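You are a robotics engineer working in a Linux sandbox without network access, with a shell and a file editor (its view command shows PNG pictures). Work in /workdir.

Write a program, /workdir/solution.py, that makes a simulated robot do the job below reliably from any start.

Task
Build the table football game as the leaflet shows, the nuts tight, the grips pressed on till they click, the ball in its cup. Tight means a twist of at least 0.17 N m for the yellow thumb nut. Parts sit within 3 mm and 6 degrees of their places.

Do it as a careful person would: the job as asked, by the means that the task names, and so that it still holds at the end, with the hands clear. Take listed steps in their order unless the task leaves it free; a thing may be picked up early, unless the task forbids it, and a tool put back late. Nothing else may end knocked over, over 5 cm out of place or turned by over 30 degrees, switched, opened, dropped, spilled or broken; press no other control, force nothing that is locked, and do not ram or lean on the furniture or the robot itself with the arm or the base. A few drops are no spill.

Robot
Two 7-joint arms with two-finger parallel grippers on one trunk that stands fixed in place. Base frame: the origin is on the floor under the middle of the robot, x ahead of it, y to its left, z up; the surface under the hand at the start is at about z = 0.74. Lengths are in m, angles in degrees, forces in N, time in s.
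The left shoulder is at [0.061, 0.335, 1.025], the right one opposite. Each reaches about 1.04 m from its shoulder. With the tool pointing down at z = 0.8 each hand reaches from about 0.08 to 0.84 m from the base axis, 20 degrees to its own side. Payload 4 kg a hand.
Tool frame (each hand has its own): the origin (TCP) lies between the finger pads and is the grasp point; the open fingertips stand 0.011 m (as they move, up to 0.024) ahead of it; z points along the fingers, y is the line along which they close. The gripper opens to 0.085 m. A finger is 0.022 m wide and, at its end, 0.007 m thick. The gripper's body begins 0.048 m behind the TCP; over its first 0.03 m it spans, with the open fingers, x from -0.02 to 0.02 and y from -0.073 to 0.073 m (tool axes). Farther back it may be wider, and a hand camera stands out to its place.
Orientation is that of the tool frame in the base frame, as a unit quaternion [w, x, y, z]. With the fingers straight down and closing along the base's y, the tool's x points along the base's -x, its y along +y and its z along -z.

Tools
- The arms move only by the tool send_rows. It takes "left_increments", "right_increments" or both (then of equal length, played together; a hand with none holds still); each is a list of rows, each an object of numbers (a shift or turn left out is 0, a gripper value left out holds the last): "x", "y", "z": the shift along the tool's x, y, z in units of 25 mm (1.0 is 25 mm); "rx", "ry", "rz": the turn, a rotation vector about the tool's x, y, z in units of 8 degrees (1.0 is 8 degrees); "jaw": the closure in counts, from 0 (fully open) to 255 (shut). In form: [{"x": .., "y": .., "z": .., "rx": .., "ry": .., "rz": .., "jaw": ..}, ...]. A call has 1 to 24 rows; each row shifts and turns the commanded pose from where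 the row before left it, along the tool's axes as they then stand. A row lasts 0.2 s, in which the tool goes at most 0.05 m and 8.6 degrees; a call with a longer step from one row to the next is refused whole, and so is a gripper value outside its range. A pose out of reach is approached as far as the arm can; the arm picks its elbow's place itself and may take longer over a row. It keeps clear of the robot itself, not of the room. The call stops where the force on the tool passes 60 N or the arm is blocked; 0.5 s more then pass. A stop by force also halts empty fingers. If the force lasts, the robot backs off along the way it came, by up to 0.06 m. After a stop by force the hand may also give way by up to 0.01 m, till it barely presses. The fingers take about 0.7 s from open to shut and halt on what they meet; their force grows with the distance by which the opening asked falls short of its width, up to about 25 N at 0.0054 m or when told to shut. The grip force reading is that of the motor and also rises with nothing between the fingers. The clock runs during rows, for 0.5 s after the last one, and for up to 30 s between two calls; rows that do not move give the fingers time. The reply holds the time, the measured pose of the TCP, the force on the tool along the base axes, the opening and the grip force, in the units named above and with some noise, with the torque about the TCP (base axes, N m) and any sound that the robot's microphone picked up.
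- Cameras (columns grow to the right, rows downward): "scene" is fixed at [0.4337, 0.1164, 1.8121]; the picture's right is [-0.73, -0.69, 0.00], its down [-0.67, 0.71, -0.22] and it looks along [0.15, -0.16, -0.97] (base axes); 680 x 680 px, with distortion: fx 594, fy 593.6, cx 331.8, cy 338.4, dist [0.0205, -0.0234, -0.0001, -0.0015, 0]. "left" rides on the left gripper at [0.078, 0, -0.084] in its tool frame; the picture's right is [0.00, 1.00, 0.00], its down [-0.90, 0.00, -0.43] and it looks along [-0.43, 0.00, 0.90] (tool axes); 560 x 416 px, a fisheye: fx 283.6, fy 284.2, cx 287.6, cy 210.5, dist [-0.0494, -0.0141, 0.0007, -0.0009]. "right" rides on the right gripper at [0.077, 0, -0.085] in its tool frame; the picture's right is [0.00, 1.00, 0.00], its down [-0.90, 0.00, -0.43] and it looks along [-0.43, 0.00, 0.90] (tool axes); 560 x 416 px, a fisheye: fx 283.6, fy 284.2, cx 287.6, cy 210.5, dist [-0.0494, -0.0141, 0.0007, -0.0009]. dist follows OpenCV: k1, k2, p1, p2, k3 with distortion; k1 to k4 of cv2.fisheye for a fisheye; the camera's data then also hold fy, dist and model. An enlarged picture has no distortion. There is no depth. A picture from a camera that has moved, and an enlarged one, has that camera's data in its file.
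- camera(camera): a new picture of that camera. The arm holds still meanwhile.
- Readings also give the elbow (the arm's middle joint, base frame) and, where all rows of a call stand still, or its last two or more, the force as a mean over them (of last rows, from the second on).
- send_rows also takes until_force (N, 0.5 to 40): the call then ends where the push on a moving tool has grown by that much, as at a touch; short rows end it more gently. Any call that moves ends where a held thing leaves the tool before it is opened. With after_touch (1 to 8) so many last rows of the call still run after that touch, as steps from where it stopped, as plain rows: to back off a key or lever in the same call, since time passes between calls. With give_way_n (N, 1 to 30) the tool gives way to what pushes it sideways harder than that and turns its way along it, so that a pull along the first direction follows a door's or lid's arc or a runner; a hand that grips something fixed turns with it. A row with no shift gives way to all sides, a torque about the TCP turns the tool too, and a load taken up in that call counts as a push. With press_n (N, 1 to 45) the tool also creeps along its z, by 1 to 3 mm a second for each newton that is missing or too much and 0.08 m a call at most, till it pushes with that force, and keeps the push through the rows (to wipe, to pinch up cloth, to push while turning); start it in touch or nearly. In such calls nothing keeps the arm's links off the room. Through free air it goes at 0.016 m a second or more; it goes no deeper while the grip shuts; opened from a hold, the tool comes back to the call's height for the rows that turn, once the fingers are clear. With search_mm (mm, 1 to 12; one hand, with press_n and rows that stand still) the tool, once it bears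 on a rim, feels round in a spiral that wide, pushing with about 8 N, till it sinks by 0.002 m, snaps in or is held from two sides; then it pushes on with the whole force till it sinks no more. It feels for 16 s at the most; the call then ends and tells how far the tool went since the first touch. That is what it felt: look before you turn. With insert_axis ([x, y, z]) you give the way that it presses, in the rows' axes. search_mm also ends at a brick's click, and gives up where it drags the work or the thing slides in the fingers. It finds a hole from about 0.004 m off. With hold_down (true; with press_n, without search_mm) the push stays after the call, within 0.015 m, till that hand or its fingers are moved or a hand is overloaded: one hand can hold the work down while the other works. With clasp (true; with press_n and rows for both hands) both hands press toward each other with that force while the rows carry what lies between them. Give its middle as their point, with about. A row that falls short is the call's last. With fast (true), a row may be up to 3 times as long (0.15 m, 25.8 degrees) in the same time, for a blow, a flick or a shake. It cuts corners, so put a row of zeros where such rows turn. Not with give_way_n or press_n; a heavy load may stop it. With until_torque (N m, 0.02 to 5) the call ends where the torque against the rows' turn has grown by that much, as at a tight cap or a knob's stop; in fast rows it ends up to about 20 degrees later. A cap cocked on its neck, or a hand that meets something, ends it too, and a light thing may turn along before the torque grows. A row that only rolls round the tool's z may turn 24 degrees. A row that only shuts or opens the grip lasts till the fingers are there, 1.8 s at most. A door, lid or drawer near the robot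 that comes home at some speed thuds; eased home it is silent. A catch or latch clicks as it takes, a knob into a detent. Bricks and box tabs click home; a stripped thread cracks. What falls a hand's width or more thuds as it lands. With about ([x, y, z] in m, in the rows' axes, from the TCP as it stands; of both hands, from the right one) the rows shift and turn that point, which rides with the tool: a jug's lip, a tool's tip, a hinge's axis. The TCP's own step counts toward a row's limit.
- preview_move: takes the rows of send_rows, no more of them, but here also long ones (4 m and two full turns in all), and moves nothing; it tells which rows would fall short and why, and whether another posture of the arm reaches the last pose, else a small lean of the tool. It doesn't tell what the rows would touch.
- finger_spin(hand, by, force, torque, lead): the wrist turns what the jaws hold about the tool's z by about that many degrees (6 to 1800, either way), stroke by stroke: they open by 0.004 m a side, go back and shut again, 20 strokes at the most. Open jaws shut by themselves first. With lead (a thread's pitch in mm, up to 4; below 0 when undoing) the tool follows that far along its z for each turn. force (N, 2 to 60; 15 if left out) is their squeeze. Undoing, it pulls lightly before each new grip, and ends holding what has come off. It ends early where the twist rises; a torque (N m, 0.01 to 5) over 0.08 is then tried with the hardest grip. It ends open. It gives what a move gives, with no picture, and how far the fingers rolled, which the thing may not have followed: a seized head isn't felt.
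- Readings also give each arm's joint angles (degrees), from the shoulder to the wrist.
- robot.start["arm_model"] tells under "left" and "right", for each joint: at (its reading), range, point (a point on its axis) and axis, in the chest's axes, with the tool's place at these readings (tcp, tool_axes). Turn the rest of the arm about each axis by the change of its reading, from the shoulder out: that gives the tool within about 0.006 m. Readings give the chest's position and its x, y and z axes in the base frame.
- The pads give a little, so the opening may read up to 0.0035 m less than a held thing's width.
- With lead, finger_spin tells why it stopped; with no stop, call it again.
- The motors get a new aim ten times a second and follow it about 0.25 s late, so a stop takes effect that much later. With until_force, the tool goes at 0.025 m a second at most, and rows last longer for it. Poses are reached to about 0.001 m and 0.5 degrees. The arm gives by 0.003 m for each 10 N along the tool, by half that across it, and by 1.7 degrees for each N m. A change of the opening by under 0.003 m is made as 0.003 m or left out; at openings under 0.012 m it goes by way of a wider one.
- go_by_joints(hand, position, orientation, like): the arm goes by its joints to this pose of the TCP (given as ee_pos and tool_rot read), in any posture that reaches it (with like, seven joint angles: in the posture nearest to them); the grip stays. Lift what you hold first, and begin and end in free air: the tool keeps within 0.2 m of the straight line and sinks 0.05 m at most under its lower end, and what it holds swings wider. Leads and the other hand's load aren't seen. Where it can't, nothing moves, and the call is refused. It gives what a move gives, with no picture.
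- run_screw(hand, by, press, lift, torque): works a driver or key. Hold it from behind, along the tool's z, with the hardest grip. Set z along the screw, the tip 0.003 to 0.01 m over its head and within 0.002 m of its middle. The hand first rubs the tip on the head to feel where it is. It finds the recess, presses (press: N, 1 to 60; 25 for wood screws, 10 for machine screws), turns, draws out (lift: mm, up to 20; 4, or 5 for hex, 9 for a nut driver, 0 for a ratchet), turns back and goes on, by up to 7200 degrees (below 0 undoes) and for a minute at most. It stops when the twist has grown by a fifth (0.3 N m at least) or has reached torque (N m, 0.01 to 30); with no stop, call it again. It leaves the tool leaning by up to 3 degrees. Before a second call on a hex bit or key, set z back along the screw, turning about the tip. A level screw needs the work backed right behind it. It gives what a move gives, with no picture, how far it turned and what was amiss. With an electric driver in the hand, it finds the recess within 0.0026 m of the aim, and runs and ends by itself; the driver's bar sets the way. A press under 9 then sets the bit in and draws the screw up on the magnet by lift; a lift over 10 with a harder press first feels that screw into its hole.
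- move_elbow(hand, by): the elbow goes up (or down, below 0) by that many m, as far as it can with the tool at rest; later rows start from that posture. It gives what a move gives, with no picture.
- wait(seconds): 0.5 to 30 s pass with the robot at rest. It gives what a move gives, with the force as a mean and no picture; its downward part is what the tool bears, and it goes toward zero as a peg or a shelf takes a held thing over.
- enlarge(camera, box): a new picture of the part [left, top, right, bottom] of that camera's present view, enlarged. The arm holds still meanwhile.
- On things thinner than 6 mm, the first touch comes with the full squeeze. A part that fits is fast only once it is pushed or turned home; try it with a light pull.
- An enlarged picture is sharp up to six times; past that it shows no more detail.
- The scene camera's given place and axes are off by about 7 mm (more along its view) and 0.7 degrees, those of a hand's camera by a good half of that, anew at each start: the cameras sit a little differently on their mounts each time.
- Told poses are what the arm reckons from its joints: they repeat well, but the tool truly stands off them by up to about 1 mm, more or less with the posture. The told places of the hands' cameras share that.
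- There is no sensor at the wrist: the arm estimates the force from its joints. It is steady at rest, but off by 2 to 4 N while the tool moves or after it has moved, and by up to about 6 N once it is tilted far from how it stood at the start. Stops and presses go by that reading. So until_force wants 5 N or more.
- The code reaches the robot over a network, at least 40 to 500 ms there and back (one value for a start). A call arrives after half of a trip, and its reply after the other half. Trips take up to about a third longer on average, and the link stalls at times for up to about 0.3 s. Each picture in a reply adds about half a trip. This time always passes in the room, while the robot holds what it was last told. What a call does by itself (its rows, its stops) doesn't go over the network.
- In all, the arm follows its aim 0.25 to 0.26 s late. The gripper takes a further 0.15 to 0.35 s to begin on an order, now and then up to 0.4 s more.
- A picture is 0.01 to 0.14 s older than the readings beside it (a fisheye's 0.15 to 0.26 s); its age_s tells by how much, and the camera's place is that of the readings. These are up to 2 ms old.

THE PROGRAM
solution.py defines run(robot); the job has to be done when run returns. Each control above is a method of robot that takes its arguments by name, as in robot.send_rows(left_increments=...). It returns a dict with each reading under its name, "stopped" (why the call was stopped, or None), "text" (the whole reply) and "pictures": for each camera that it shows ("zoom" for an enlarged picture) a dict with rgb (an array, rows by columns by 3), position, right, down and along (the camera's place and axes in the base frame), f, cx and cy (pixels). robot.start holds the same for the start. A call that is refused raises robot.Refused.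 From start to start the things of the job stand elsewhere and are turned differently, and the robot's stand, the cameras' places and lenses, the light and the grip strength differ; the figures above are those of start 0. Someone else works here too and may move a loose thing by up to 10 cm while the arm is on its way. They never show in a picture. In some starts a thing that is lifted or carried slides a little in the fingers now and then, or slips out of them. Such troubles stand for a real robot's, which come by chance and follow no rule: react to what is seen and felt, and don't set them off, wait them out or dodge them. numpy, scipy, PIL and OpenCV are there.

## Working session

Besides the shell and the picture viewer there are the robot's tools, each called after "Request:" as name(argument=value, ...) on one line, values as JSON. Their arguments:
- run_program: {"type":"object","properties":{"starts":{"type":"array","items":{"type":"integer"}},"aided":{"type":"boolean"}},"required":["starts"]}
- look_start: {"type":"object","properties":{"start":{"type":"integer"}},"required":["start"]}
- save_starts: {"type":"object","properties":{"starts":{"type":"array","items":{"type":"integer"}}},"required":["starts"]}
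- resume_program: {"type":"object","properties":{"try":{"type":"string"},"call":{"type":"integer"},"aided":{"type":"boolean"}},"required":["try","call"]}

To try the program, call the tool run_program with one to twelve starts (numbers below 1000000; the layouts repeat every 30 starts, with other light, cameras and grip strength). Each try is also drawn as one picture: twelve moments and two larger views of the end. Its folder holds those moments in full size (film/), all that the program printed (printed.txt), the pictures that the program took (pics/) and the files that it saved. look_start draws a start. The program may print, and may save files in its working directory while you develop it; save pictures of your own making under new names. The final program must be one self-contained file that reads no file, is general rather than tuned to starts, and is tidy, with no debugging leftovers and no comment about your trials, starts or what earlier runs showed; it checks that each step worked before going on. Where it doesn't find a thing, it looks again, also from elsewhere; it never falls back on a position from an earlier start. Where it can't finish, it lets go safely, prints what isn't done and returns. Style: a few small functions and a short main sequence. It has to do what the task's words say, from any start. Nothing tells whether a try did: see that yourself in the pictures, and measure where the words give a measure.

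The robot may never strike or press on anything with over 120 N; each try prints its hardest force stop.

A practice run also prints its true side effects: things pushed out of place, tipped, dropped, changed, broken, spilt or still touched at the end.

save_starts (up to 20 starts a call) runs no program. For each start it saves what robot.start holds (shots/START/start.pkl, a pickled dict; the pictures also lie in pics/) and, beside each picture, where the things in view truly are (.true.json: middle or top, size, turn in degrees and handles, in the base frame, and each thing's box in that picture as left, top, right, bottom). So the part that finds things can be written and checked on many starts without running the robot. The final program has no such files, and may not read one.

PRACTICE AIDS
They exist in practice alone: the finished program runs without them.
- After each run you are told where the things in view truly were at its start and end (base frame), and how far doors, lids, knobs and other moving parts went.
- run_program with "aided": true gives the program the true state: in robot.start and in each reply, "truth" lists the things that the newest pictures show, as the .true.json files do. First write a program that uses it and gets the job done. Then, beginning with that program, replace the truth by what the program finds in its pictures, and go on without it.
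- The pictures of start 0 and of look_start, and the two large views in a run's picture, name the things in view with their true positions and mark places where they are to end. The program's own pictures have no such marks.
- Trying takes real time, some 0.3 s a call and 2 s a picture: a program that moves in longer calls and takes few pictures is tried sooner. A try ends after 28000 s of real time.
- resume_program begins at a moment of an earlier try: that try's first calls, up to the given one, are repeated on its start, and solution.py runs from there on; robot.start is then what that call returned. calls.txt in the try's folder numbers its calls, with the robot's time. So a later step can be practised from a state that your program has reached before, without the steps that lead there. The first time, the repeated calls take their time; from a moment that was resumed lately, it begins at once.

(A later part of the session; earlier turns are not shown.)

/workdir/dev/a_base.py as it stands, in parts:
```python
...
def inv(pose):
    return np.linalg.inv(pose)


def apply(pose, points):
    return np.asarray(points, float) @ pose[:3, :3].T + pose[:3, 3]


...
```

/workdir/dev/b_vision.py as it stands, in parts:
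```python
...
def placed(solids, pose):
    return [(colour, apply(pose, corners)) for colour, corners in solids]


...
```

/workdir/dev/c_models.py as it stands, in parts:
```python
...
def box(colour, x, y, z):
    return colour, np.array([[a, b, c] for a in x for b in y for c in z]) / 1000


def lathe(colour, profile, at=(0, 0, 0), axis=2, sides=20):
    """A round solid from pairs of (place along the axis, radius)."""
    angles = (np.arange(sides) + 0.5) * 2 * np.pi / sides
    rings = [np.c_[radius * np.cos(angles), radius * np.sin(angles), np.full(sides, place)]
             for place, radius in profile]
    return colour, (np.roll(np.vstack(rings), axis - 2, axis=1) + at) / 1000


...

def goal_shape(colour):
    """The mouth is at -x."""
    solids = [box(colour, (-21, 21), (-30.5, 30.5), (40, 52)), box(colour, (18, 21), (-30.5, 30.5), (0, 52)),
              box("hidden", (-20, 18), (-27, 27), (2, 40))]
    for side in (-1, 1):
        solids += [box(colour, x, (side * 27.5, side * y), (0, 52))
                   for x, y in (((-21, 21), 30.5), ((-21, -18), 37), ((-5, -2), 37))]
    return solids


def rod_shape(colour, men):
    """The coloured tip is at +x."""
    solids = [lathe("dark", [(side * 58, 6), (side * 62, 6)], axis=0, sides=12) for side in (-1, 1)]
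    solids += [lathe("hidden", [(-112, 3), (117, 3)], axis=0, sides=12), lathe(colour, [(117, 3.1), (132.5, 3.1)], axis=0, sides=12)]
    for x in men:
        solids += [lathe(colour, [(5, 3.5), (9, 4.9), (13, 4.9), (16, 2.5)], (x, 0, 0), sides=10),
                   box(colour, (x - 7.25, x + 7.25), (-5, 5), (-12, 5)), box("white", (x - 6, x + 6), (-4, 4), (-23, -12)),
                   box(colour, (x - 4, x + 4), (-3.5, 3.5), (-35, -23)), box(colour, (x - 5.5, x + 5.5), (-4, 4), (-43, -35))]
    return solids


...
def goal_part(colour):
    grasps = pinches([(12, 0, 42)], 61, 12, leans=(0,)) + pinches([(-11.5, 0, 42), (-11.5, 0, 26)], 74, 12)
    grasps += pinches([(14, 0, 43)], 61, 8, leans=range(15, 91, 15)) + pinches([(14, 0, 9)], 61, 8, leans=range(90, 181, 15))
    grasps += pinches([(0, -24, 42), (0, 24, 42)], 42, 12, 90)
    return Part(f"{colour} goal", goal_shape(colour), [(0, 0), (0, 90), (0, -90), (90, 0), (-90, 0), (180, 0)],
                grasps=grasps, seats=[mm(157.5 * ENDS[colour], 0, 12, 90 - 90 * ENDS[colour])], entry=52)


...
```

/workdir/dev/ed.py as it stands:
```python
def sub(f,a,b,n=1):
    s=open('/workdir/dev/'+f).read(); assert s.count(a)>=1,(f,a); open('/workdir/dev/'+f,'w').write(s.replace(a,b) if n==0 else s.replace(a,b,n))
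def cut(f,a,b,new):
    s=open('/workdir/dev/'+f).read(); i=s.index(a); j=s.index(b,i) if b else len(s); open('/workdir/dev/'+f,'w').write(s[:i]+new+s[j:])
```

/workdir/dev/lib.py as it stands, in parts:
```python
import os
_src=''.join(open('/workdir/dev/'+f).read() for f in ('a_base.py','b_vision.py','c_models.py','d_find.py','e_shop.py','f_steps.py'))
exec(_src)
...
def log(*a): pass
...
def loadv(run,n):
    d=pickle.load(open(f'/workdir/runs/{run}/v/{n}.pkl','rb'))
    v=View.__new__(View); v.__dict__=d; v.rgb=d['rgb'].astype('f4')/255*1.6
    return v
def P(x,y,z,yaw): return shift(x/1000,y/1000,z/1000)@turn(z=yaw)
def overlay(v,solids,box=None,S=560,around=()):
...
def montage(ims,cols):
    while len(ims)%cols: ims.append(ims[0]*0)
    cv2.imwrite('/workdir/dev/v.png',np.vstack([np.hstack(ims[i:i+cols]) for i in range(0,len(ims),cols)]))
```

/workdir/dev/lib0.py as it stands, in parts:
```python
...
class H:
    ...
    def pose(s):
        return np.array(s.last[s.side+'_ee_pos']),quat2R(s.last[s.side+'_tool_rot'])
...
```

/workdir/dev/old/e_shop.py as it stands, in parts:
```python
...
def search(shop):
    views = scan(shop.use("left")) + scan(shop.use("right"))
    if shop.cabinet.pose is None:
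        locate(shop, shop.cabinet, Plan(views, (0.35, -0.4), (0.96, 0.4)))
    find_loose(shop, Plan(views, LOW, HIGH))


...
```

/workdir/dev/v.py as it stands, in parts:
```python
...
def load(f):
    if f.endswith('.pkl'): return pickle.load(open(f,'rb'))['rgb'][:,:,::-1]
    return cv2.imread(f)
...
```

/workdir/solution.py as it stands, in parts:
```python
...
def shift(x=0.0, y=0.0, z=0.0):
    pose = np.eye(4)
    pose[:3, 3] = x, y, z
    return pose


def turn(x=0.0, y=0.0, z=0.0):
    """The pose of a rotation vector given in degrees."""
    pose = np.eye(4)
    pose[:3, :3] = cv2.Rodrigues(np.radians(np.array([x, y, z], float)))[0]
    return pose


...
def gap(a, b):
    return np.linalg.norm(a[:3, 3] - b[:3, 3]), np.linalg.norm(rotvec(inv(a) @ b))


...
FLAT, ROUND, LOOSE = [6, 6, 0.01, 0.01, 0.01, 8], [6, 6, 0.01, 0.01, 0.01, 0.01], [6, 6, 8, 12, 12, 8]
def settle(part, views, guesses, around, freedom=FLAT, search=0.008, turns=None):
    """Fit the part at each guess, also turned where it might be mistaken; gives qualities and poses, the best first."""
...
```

```bash
cd /workdir/dev; cat > /tmp/a.py <<'EOF'
exec(open('/workdir/dev/lib.py').read())
import re,glob
C=[]
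for f in sorted(glob.glob('/workdir/runs/02[134]_*/log.txt')):
    run=f.split('/')[-2]
    for l in open(f):
        m=re.search(r'#(\d+) t\d+ inspect (\w+) goal (\S+) (\S+) \[(\S+) (\S+) (740.0) y(\S+)\]',l)
        if m and os.path.exists(f'/workdir/runs/{run}/v/{m[1]}.pkl'):
            v=loadv(run,m[1]);pose=P(*map(float,m.groups()[4:]));c=apply(inv(pose),v.pose[:3,3])
            C.append((run,int(m[1]),m[2],pose,np.degrees(np.arctan2(c[1],c[0])),float(m[3]),float(m[4])))
pickle.dump(C,open('/tmp/goals.pkl','wb'))
M=[c for c in C if abs(c[4])>100];print(len(C),len(M),[(c[0],c[1],round(c[4]),c[5],c[6]) for c in M[::4]])
ims=[]
for c in M[::max(1,len(M)//2)][:2]:
    ims.append(overlay(loadv(c[0],c[1]),[s for s in placed(goal_shape('red'),c[3]) if s[0]!='hidden'][:2],S=520))
montage(ims,2)
EOF
python3 /tmp/a.py; grep -B4 "in the way" ../runs/024_start92/log.txt | cut -c1-200;  grep -B16 "doesn't click" ../runs/024_start104/log.txt | cut -c1-150
```

```text
107 25 [('021_start66', 53, -124, 0.4339, 0.2338), ('021_start69', 193, 178, 0.5425, 0.1831), ('021_start80', 262, 178, 0.6015, 0.2098), ('023_start69', 211, 179, 0.559, 0.1949), ('023_start78', 198, -179, 0.5725, 0.1327), ('023_start84', 226, 171, 0.6085, 0.3269), ('024_start92', 275, 178, 0.5218, 0.1792)]
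#106 t276 inspect top rail 0.5368 0 [526.7 83.4 740.0 y82.1] (0.0007266,0.07414)
#109 t284 grasp top rail 0.0139 14
#111 t286 hold top rail 0.7513 0.8467 0.8578 [ 0.   -0.27  0.  ] [-0.   -0.22 -0.2 ] -1.77 TRUE [30.18 59.15 60.06] {'yaw': -90.0, 'tilt': 0}
#113 t295 set down l [483.8 348.3 771.3 y-98.0 s0.7] off [0. 0. 0.] F [0.3 0.4 2.6] T [-0.37, 0.05, 0.17] o 0.0139 36.9 J [-27  46 -36 110  42  39  63] stopped in row 3 (left hand): the force on the t
#113 t295 TROUBLE something is in the way of the top rail
#586 t1813 squeeze right [368.7 -88.6 817.6 y-0.2] [-2.6  1.6  0.7]
#587 t1814 squeeze left [654.1 -82.3 817.2 y0.9 s25.4] [ 3.3 -0.7 -0.4]
#588 t1815 squeeze right [368.7 -88.7 817.4 y-0.1 s0.4] [-7.5  1.4  1.7]
#589 t1816 squeeze left [653.9 -82.1 817.4 y1.1 s25.6] [ 8.1 -3.9 -0.5]
#590 t1818 squeeze right [368.7 -88.9 817.2 y-0.1 s0.6] [-12.4   2.2   0.9]
#591 t1819 squeeze left [654.1 -81.5 819.5 y1.1 s25.8] [11.8 -3.2 -3.1]
#592 t1820 squeeze right [369.5 -89.3 816.7 y-0.1 s0.7] [-15.2   1.4   2.6]
#593 t1821 squeeze left [654.6 -80.7 819.6 y1.3 s26.0] [15.2 -4.8 -3. ]
#594 t1822 squeeze right [369.7 -89.4 816.5 y-0.1 s1.0] [-20.1   1.4   4. ]
#595 t1824 squeeze left [654.5 -80.4 819.7 y1.4 s26.0] [19.7 -5.3 -3.7]
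#596 t1825 squeeze right [371.1 -89.5 816.5 y-0.0 s1.2] [-24.2   1.3   4.9]
#597 t1826 squeeze left [654.8 -77.7 821.3 y1.6 s26.0] [23.3 -1.8 -0.8]
#598 t1827 squeeze right [371.5 -89.7 816.1 y0.1 s1.7] [-28.6   1.1   4.5]
#599 t1828 squeeze left [654.8 -77.0 822.2 y1.8 s26.2] [26.8 -2.3 -1.3]
#600 t1829 squeeze right [372.0 -90.1 815.5 y0.2 s2.0] [-31.    0.9   3. ]
#601 t1830 squeeze left [654.8 -75.8 824.2 y1.9 s26.2] [30.3 -2.7 -2. ]
#610 t1847 TROUBLE the red grip doesn't click
```

View /workdir/dev/v.png

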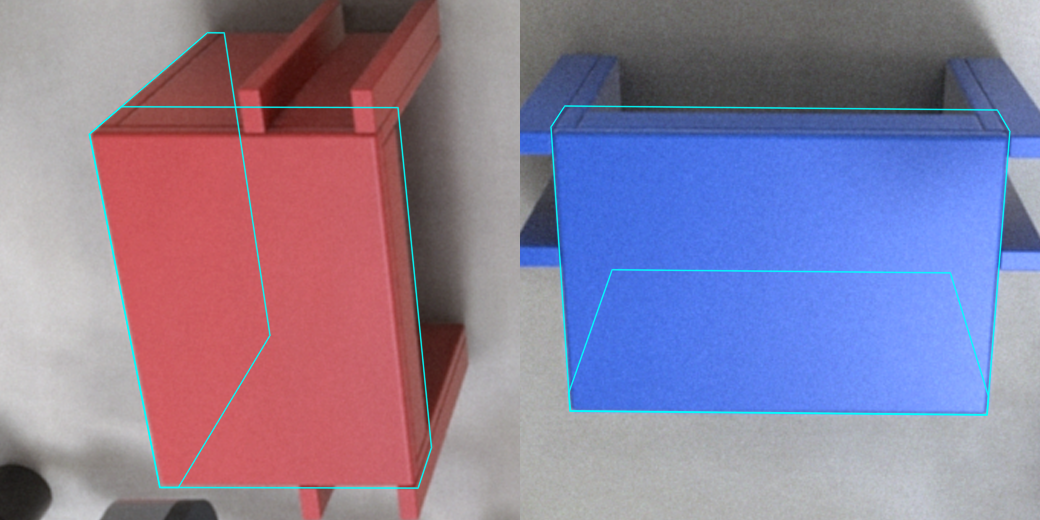

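```bash
cd /workdir/dev; sed -n '/^def inspect_hold/,/^def grab/p' ../runs/023_start76/solution.py; grep "route\|set down" ../runs/024_start92/log.txt | sed -n 3,12p | cut -c1-130; cat > /tmp/e.py <<'EOF'
import sys; sys.path.insert(0,'/workdir/dev')
from ed import *
cut('c_models.py','def goal_shape','def rod_shape','''def goal_shape(colour):
    """The mouth is at -x."""
    solids = [plate(colour, x, (-30.5, 30.5), z) for x, z in (((-21, 21), (49, 52)), ((-21, -18), (42, 52)), ((18, 21), (0, 52)))]
    for side in (-1, 1):
        solids += [plate(colour, x, (side * 27.5, side * y), (0, 52))
                   for x, y in (((-21, 21), 30.5), ((-21, -18), 37), ((-4.7, -1.7), 37))]
    return solids


''')
sub('c_models.py','def lathe(','''def plate(colour, x, y, z):
    """A box with its edges eased."""
    corners = box(colour, x, y, z)[1]
    inward = 0.0007 * np.sign(corners.mean(0) - corners)
    return colour, np.vstack([corners + inward * (1 - axis) for axis in np.eye(3)])


def lathe(''')
EOF
python3 /tmp/e.py; cat > /tmp/a.py <<'EOF'
exec(open('/workdir/dev/lib.py').read())
C=pickle.load(open('/tmp/goals.pkl','rb'))
for hid in (0,1):
    Q=[]
    for run,n,col,pose,ang,q0,q1 in C[::2]:
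        p=goal_part(col)
        if hid: p.shape=p.shape+[box("hidden", (-20, 18), (-27, 27), (2, 40))]
        r=settle(p,[loadv(run,n)],[pose],[],FLAT,0.005)
        good=max([q for q,x in r if x is not None and gap(x,pose)[1]<10],default=0);bad=max([q for q,x in r if x is not None and gap(x,pose)[1]>10],default=0)
        Q.append([abs(ang)>100,q0,good,bad])
    Q=np.array(Q)
    for s in(0,1): q=Q[Q[:,0]==s];print(hid,s,len(q),np.median(q,0)[1:],'min good',np.sort(q[:,2])[:3],'max ratio',np.sort(q[:,3]/q[:,2])[-3:])
    p=goal_part('red')
    if hid: p.shape=p.shape+[box("hidden", (-20, 18), (-27, 27), (2, 40))]
    for n in (256,286,291):
        r=settle(p,[loadv('024_start66',n)],[shift(.599,-.566,.74)@turn(z=44)@p.lies[2]],[],FLAT,0.005)
        print('  ',n,[(round(q,2),round(np.degrees(np.arctan2(x[1,1],x[0,1])))) for q,x in r if x is not None])
EOF
python3 /tmp/a.py
```

```text
def inspect_hold(arm):
    """Allow for where the load sits between the fingers; a load that has slid far is no use."""
    if arm.load.kind == "ball":
        return
    quality, slide = sight_load(arm)
    if quality < 0.35:
        sidestep(arm)
        quality, slide = sight_load(arm)
    distance, angle = gap(arm.held, slide @ arm.held)
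    if quality < 0.3 or distance > 0.007 or angle > 4:
        raise Trouble(f"the {arm.load.name} has slid in the fingers")
    arm.held = slide @ arm.held


def grab(arm, part, grasp):
#62 t169 route red score bar right 0.1093 14 [476.3 -191.8 784.3 y85.0] [496.0 -474.0 784.3 y85.0] True
#72 t197 set down r [495.5 -472.7 784.5 y84.7 s0.2] off [0. 0. 0.] F [1.5 3.5 1.7] T [-0.41, 0.07, -0.04] o 0.0139 36.5 J [-40  46
#74 t200 route blue grip right 0.01223 18.5 [654.6 -186.4 767.4 y1.0] [704.8 -475.1 767.4 y46.0] True
#86 t229 set down r [705.1 -474.0 766.9 y45.9 s0.3] off [0. 0. 0.] F [-1.1  2.8  1.7] T [-0.36, -0.24, 0.05] o 0.0183 36.8 J [-22 
#88 t232 route thumb nut right 0.008467 24 [622.1 -250.9 768.4 y46.2] [558.0 -472.0 768.4 y46.2] True
#100 t262 set down r [558.3 -470.6 768.2 y46.3 s0.3] off [0. 0. 0.] F [0.7 1.5 2.6] T [-0.28, 0.19, 0.22] o 0.0244 36.8 J [-30  50
#102 t265 route top rail left 0.08248 14 [518.6 24.7 766.3 y-98.0] [483.6 348.6 766.3 y-98.0] True
#113 t295 set down l [483.8 348.3 771.3 y-98.0 s0.7] off [0. 0. 0.] F [0.3 0.4 2.6] T [-0.37, 0.05, 0.17] o 0.0139 36.9 J [-27  46
#117 t309 set down l [519.0 24.3 766.4 y-97.9 s1.4] off [0. 0. 0.] F [0.6 1.2 3.5] T [-0.09, -0.04, 0.16] o 0.0139 37.3 J [ 16  57
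#147 t373 route top rail left 0.03589 14 [464.8 2.0 766.3 y-90.4] [465.6 316.0 766.3 y-90.4] True
0 0 40 [0.43 0.6  0.16] min good [0.42 0.43 0.43] max ratio [0.71 0.71 0.72]
0 1 14 [0.55 0.69 0.27] min good [0.56 0.56 0.6 ] max ratio [0.48 0.54 0.54]
   256 [(np.float64(0.64), -46), (np.float64(0.25), 133), (np.float64(0.16), 45), (np.float64(0.09), -134)]
   286 [(np.float64(0.52), -46), (np.float64(0.38), 134), (np.float64(0.08), 44), (np.float64(0.08), -138)]
   291 [(np.float64(0.64), -46), (np.float64(0.26), 133), (np.float64(0.16), 45), (np.float64(0.09), -134)]
1 0 40 [0.43 0.6  0.26] min good [0.42 0.43 0.43] max ratio [0.71 0.71 0.72]
1 1 14 [0.55 0.7  0.27] min good [0.57 0.61 0.63] max ratio [0.47 0.56 0.57]
   256 [(np.float64(0.64), -46), (np.float64(0.54), 133), (np.float64(0.16), 45), (np.float64(0.09), -134)]
   286 [(np.float64(0.7), -46), (np.float64(0.38), 134), (np.float64(0.08), 44), (np.float64(0.08), -138)]
   291 [(np.float64(0.64), -46), (np.float64(0.57), 133), (np.float64(0.16), 45), (np.float64(0.09), -134)]
```

```bash
cd /workdir/dev; sed -n '/^def sight_load/,/^def inspect_hold/p' ../runs/023_start76/solution.py; grep -h " hold " ../runs/023_*/log.txt | python3 -c "
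import sys,re,collections,numpy as np
np.set_printoptions(suppress=True,precision=2)
D=collections.defaultdict(list)
for l in sys.stdin:
    m=re.match(r'(\S+) t\d+ hold (.*?) ([\d.e-]+) ([\d.e-]+) \[(.*?)\] \[(.*?)\] (.*)',l)
    k=m[2].split()[-1];a=list(map(float,m[5].split()));r=list(map(float,m[6].split()))
    D[k].append([float(m[4]),*a,r[1]])
for k,v in D.items(): v=np.array(v);print(k,len(v),np.median(v,0),v.std(0),v[:,0].min(),abs(v[:,4]).max())
"; grep -h " hold " ../runs/02[134]_*/log.txt | grep -E "'tilt': ([1-9]|1[0-9]|8[0-9]|9[1-9])}" | grep -v "goal\|rod" | cut -c1-170
```

```text
def sight_load(arm):
    """How well the load is seen in the fingers, and how far it has slid there, as a pose in the tool frame."""
    shape = placed(arm.load.shape, arm.held)
    view = look(arm, placed(shape, arm.pose), 35)
    pose = fit([view], shape, arm.pose, [4, 0.3, 0.5, 0.1, 3, 0.1], search=0.005)[0]
    unmoved, moved = (view.agreement(placed(shape, some)) for some in (arm.pose, pose))
    log("hold", arm.load.name, unmoved, moved, (inv(arm.pose) @ pose)[:3, 3] * 1000, rotvec(inv(arm.pose) @ pose), true_hold(arm))
    return (moved, inv(arm.pose) @ pose) if moved > unmoved + 0.1 else (unmoved, np.eye(4))


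def inspect_hold(arm):
bar 33 [ 0.9   0.28  0.05  0.09 -0.09] [0.14 0.48 0.36 0.13 0.54] 0.3948 2.07
nut 55 [ 0.91  0.18  0.11 -0.1   0.01] [0.05 0.54 0.24 0.16 0.93] 0.6704 2.1
rail 40 [ 1.    0.   -0.04  0.14  0.06] [0.2  0.3  0.32 0.16 0.73] 0.395 2.42
grip 51 [ 0.99  0.41  0.03 -0.23 -0.19] [0.04 0.66 0.33 0.29 0.63] 0.8117 2.9
goal 38 [ 0.95 -0.14  0.04  0.54  0.12] [0.06 0.54 0.41 0.43 1.  ] 0.7194 2.67
rod 48 [ 0.74 -0.04  0.06 -0.04 -0.05] [0.1  0.58 0.16 0.04 1.13] 0.4681 3.22
#479 t1031 hold top rail 0.6119 0.6311 [ 0.   -0.09  0.27] [ 0.   -1.83  0.04] TRUE [-0.69 -0.39  2.46] {'yaw': -90.0, 'tilt': 2}
#532 t1136 hold top rail 0.5122 0.7011 [0.   0.12 0.23] [-0.   -2.71  0.07] TRUE [-0.46 -0.53  3.51] {'yaw': -90.0, 'tilt': 3}
#855 t2473 hold blue grip 0.9332 0.9305 [ 0.03  0.03 -0.  ] [ 0.01 -0.11 -0.01] TRUE [ 0.16  0.65 -0.14] {'yaw': 90.0, 'tilt': 89}
#935 t2655 hold blue grip 0.8895 0.9152 [ 0.05 -0.01 -0.01] [ 0.01 -0.18 -0.04] TRUE [1.42 0.52 0.2 ] {'yaw': 90.0, 'tilt': 89}
#968 t2728 hold blue grip 0.9231 0.9295 [ 0.11  0.01 -0.06] [ 0.01 -0.26 -0.02] TRUE [ 0.46  0.69 -0.3 ] {'yaw': 90.0, 'tilt': 89}
#733 t2212 hold red grip 0.9962 0.9999 [ 0.33  0.04 -0.71] [-0.01  0.21 -0.02] TRUE [-0.09 -1.21 -0.24] {'yaw': -90.0, 'tilt': 91}
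#767 t2283 hold red grip 0.8821 0.9995 [-0.28  0.07 -1.19] [0.   1.51 0.04] TRUE [-0.4  -1.01 -1.04] {'yaw': -91.0, 'tilt': 92}
#829 t2418 hold red grip 0.9155 0.9999 [ 0.4  -0.34 -0.86] [0.01 0.28 0.02] TRUE [ 0.49 -0.93  0.03] {'yaw': -91.0, 'tilt': 91}
#846 t2454 hold red grip 0.9217 0.9999 [ 0.42 -0.33 -0.86] [0.01 0.21 0.03] TRUE [ 0.14 -1.52 -0.1 ] {'yaw': -91.0, 'tilt': 91}
#364 t749 hold top rail 0.3971 0.4467 [ 0.02 -0.02  0.09] [0.   1.29 0.06] TRUE [-0.37 -0.1  -0.17] {'yaw': -90.0, 'tilt': 1}
#60 t146 hold red score bar 0.6171 0.9322 [ 0.82 -0.42  0.  ] [ 0.01 -0.11  0.01] TRUE [ 1.42 -0.41 -0.45] {'yaw': -31.0, 'tilt': 1}
#635 t1876 hold blue grip 0.8496 0.8594 [0.03 0.05 0.01] [-0.01 -0.11  0.07] TRUE [ 1.05  0.15 -0.34] {'yaw': 86.0, 'tilt': 89}
#668 t1945 hold blue grip 0.9117 0.9161 [ 0.04  0.05 -0.11] [-0.01  0.    0.06] TRUE [ 0.61 -0.23 -0.54] {'yaw': 86.0, 'tilt': 89}
#712 t2043 hold blue grip 0.877 0.8809 [-0.01 -0.01 -0.09] [-0.    0.16  0.07] TRUE [ 0.71 -0.24 -0.41] {'yaw': 86.0, 'tilt': 89}
#729 t2079 hold blue grip 0.953 0.9527 [ 0.03  0.   -0.2 ] [-0.    0.21  0.05] TRUE [ 0.53 -0.   -0.43] {'yaw': 87.0, 'tilt': 89}
#745 t2112 hold blue grip 0.9202 0.9249 [ 0.   -0.01 -0.2 ] [-0.    0.29  0.04] TRUE [0.76 0.26 0.09] {'yaw': 87.0, 'tilt': 89}
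#792 t2213 hold blue grip 0.856 0.852 [-0.03  0.02  0.03] [-0.01  0.05  0.04] TRUE [0.54 0.53 0.19] {'yaw': 86.0, 'tilt': 89}
#872 t2384 hold blue grip 0.754 0.7971 [ 0.17 -0.08 -0.04] [ 0.01 -0.65 -0.02] TRUE [ 1.69 -0.27 -0.03] {'yaw': 87.0, 'tilt': 89}
#952 t2556 hold blue grip 0.8284 0.8376 [ 0.02  0.01 -0.26] [0.   0.38 0.  ] TRUE [ 0.75  0.28 -0.32] {'yaw': 87.0, 'tilt': 88}
#969 t2593 hold blue grip 0.8707 0.8694 [ 0.04  0.02 -0.27] [0.   0.33 0.01] TRUE [ 0.83  0.49 -0.2 ] {'yaw': 87.0, 'tilt': 88}
#986 t2629 hold blue grip 0.8813 0.8819 [ 0.05  0.02 -0.27] [0.   0.29 0.02] TRUE [ 1.9   0.3  -0.16] {'yaw': 87.0, 'tilt': 88}
#1030 t2726 hold blue grip 0.8272 0.828 [-0.01 -0.01 -0.07] [0.01 0.15 0.  ] TRUE [ 0.47 -0.04 -0.39] {'yaw': 87.0, 'tilt': 89}
#1047 t2762 hold blue grip 0.8902 0.8894 [ 0.   -0.01 -0.11] [ 0.01  0.16 -0.  ] TRUE [0.91 0.07 0.06] {'yaw': 86.0, 'tilt': 89}
#1064 t2799 hold blue grip 0.9131 0.9117 [ 0.   -0.01 -0.13] [0.01 0.18 0.  ] TRUE [0.94 0.64 0.38] {'yaw': 87.0, 'tilt': 89}
#59 t150 hold red score bar 0.5967 0.905 [ 0.41 -0.54 -0.03] [ 0.01 -0.22 -0.02] TRUE [ 1.12  0.05 -0.04] {'yaw': 2.0, 'tilt': 1}
#153 t357 hold red grip 0.606 0.9997 [ 0.14 -0.47 -1.25] [ 0.02 -0.42  0.03] TRUE [-0.45 -1.4  -0.92] {'yaw': -109.0, 'tilt': 91}
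#824 t2383 hold red grip 0.9445 0.9999 [ 0.49  0.09 -1.18] [ 0.    0.29 -0.03] TRUE [ 0.16 -0.87 -0.04] {'yaw': -90.0, 'tilt': 89}
#934 t2620 hold red grip 0.9891 1 [-0.09  0.13 -0.72] [ 0.    1.17 -0.04] TRUE [ 0.99 -1.04  0.05] {'yaw': -90.0, 'tilt': 91}
#73 t182 hold blue score bar 0.4476 0.9024 [-0.42  0.69  0.19] [-0.02  0.65  0.07] TRUE [-1.2   0.04 -0.36] {'yaw': 30.0, 'tilt': 1}
#185 t438 hold blue grip 0.49 0.9812 [ 1.86  0.64 -0.38] [-0.02 -2.9  -0.02] TRUE [ 2.34  0.93 -0.28] {'yaw': 112.0, 'tilt': 92}
#642 t2149 hold blue grip 0.8591 0.8658 [ 0.24 -0.07 -0.17] [ 0.01 -0.19 -0.04] TRUE [ 0.37 -0.22 -0.26] {'yaw': -91.0, 'tilt': 89}
#747 t2363 hold blue score bar 0.5143 0.542 [-0.08  0.18  0.1 ] [-0.01  0.43 -0.03] TRUE [ 0.96 -1.27 -0.25] {'yaw': 89.0, 'tilt': 1}
#698 t2058 hold red score bar 0.4031 0.8722 [1.12 0.62 0.02] [-0.01  0.15  0.02] TRUE [ 2.16 -0.2   0.37] {'yaw': -178.0, 'tilt': 1}
#704 t2068 hold red score bar 0.6374 0.6635 [-0.12  0.05  0.39] [-0.   -0.36 -0.04] TRUE [1.76 1.   0.41] {'yaw': -89.0, 'tilt': 1}
#726 t2103 hold blue score bar 0.6893 0.6869 [-0.1   0.06  0.12] [-0.    0.15 -0.04] TRUE [1.72 1.15 0.35] {'yaw': -88.0, 'tilt': 1}
#625 t1898 hold blue grip 0.8802 0.882 [ 0.05  0.02 -0.23] [-0.01  0.29  0.03] TRUE [ 1.43 -0.39 -0.78] {'yaw': 87.0, 'tilt': 89}
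#450 t951 hold top rail 0.5887 0.641 [ 0.   -0.08  0.14] [ 0.   -2.42  0.05] TRUE [ 1.38 -0.58  2.86] {'yaw': -90.0, 'tilt': 2}
#663 t2035 hold blue grip 0.8198 0.8433 [ 0.08 -0.12 -0.03] [ 0.01 -0.18 -0.02] TRUE [ 1.51 -2.08 -0.54] {'yaw': 91.0, 'tilt': 88}
#745 t2185 hold red score bar 0.6623 0.6551 [0.05 0.07 0.26] [-0.    0.16 -0.01] TRUE [ 1.18 -0.9  -0.36] {'yaw': -90.0, 'tilt': 1}
#71 t189 hold red score bar 0.4625 0.9506 [ 0.99 -0.58  0.09] [ 0.02 -0.17 -0.01] TRUE [ 0.37 -0.48 -0.16] {'yaw': 146.0, 'tilt': 1}
#85 t224 hold blue score bar 0.4399 0.8712 [ 0.7  -0.57 -0.26] [ 0.01 -0.92 -0.06] TRUE [ 0.86  0.03 -0.41] {'yaw': 172.0, 'tilt': 1}
#382 t858 hold top rail 0.6009 0.6298 [-0.2  -0.12  0.3 ] [ 0.    1.63 -0.02] TRUE [ 1.36  0.83 -1.5 ] {'yaw': 90.0, 'tilt': 1}
#757 t2298 hold blue score bar 0.8903 0.9434 [0.41 0.01 0.21] [-0.    0.01  0.  ] TRUE [ 0.59 -0.13  0.55] {'yaw': 172.0, 'tilt': 1}
#762 t2307 hold blue score bar 0.3608 0.3948 [0.38 0.05 0.16] [-0.   -0.77 -0.01] TRUE [ 0.49 -0.3   0.23] {'yaw': 90.0, 'tilt': 1}
#570 t1781 hold red grip 0.7235 0.8827 1 [-0.62  0.21 -0.  ] [-0.02  0.01 -2.68] 3.061 TRUE [-0.37  0.22 -2.37] {'yaw': -91.0, 'tilt': 93}
#832 t2259 hold red score bar 0.5525 0.8945 0.9141 [-1.22 -0.27 -0.  ] [-1.05 -0.27 -0.45] 0.324 TRUE [-1.53  0.35  0.08] {'yaw': 5.0, 'tilt': 1}
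#70 t175 hold red score bar 0.6069 0.9364 0.9394 [ 0.93 -0.48 -0.  ] [ 0.96 -0.49 -0.03] -0.1556 TRUE [2.01 0.07 0.19] {'yaw': -4.0, 'tilt': 1}
#794 t2376 hold red score bar 0.5786 0.6033 0.595 [0.01 0.19 0.  ] [-0.55  0.03  1.3 ] -0.6056 TRUE [-0.66 -0.33 -0.49] {'yaw': 90.0, 'tilt': 1}
#58 t143 hold blue score bar 0.468 0.9125 0.917 [ 0.67 -0.73 -0.  ] [ 0.61 -0.72  0.16] -0.1509 TRUE [ 1.11 -0.93 -0.55] {'yaw': 4.0, 'tilt': 1}
#74 t177 hold red score bar 0.5689 0.8818 0.8919 [ 0.2  -0.59 -0.  ] [ 0.33 -0.6  -0.27] 0.03569 TRUE [ 0.14 -0.89 -0.75] {'yaw': 5.0, 'tilt': 1}
```

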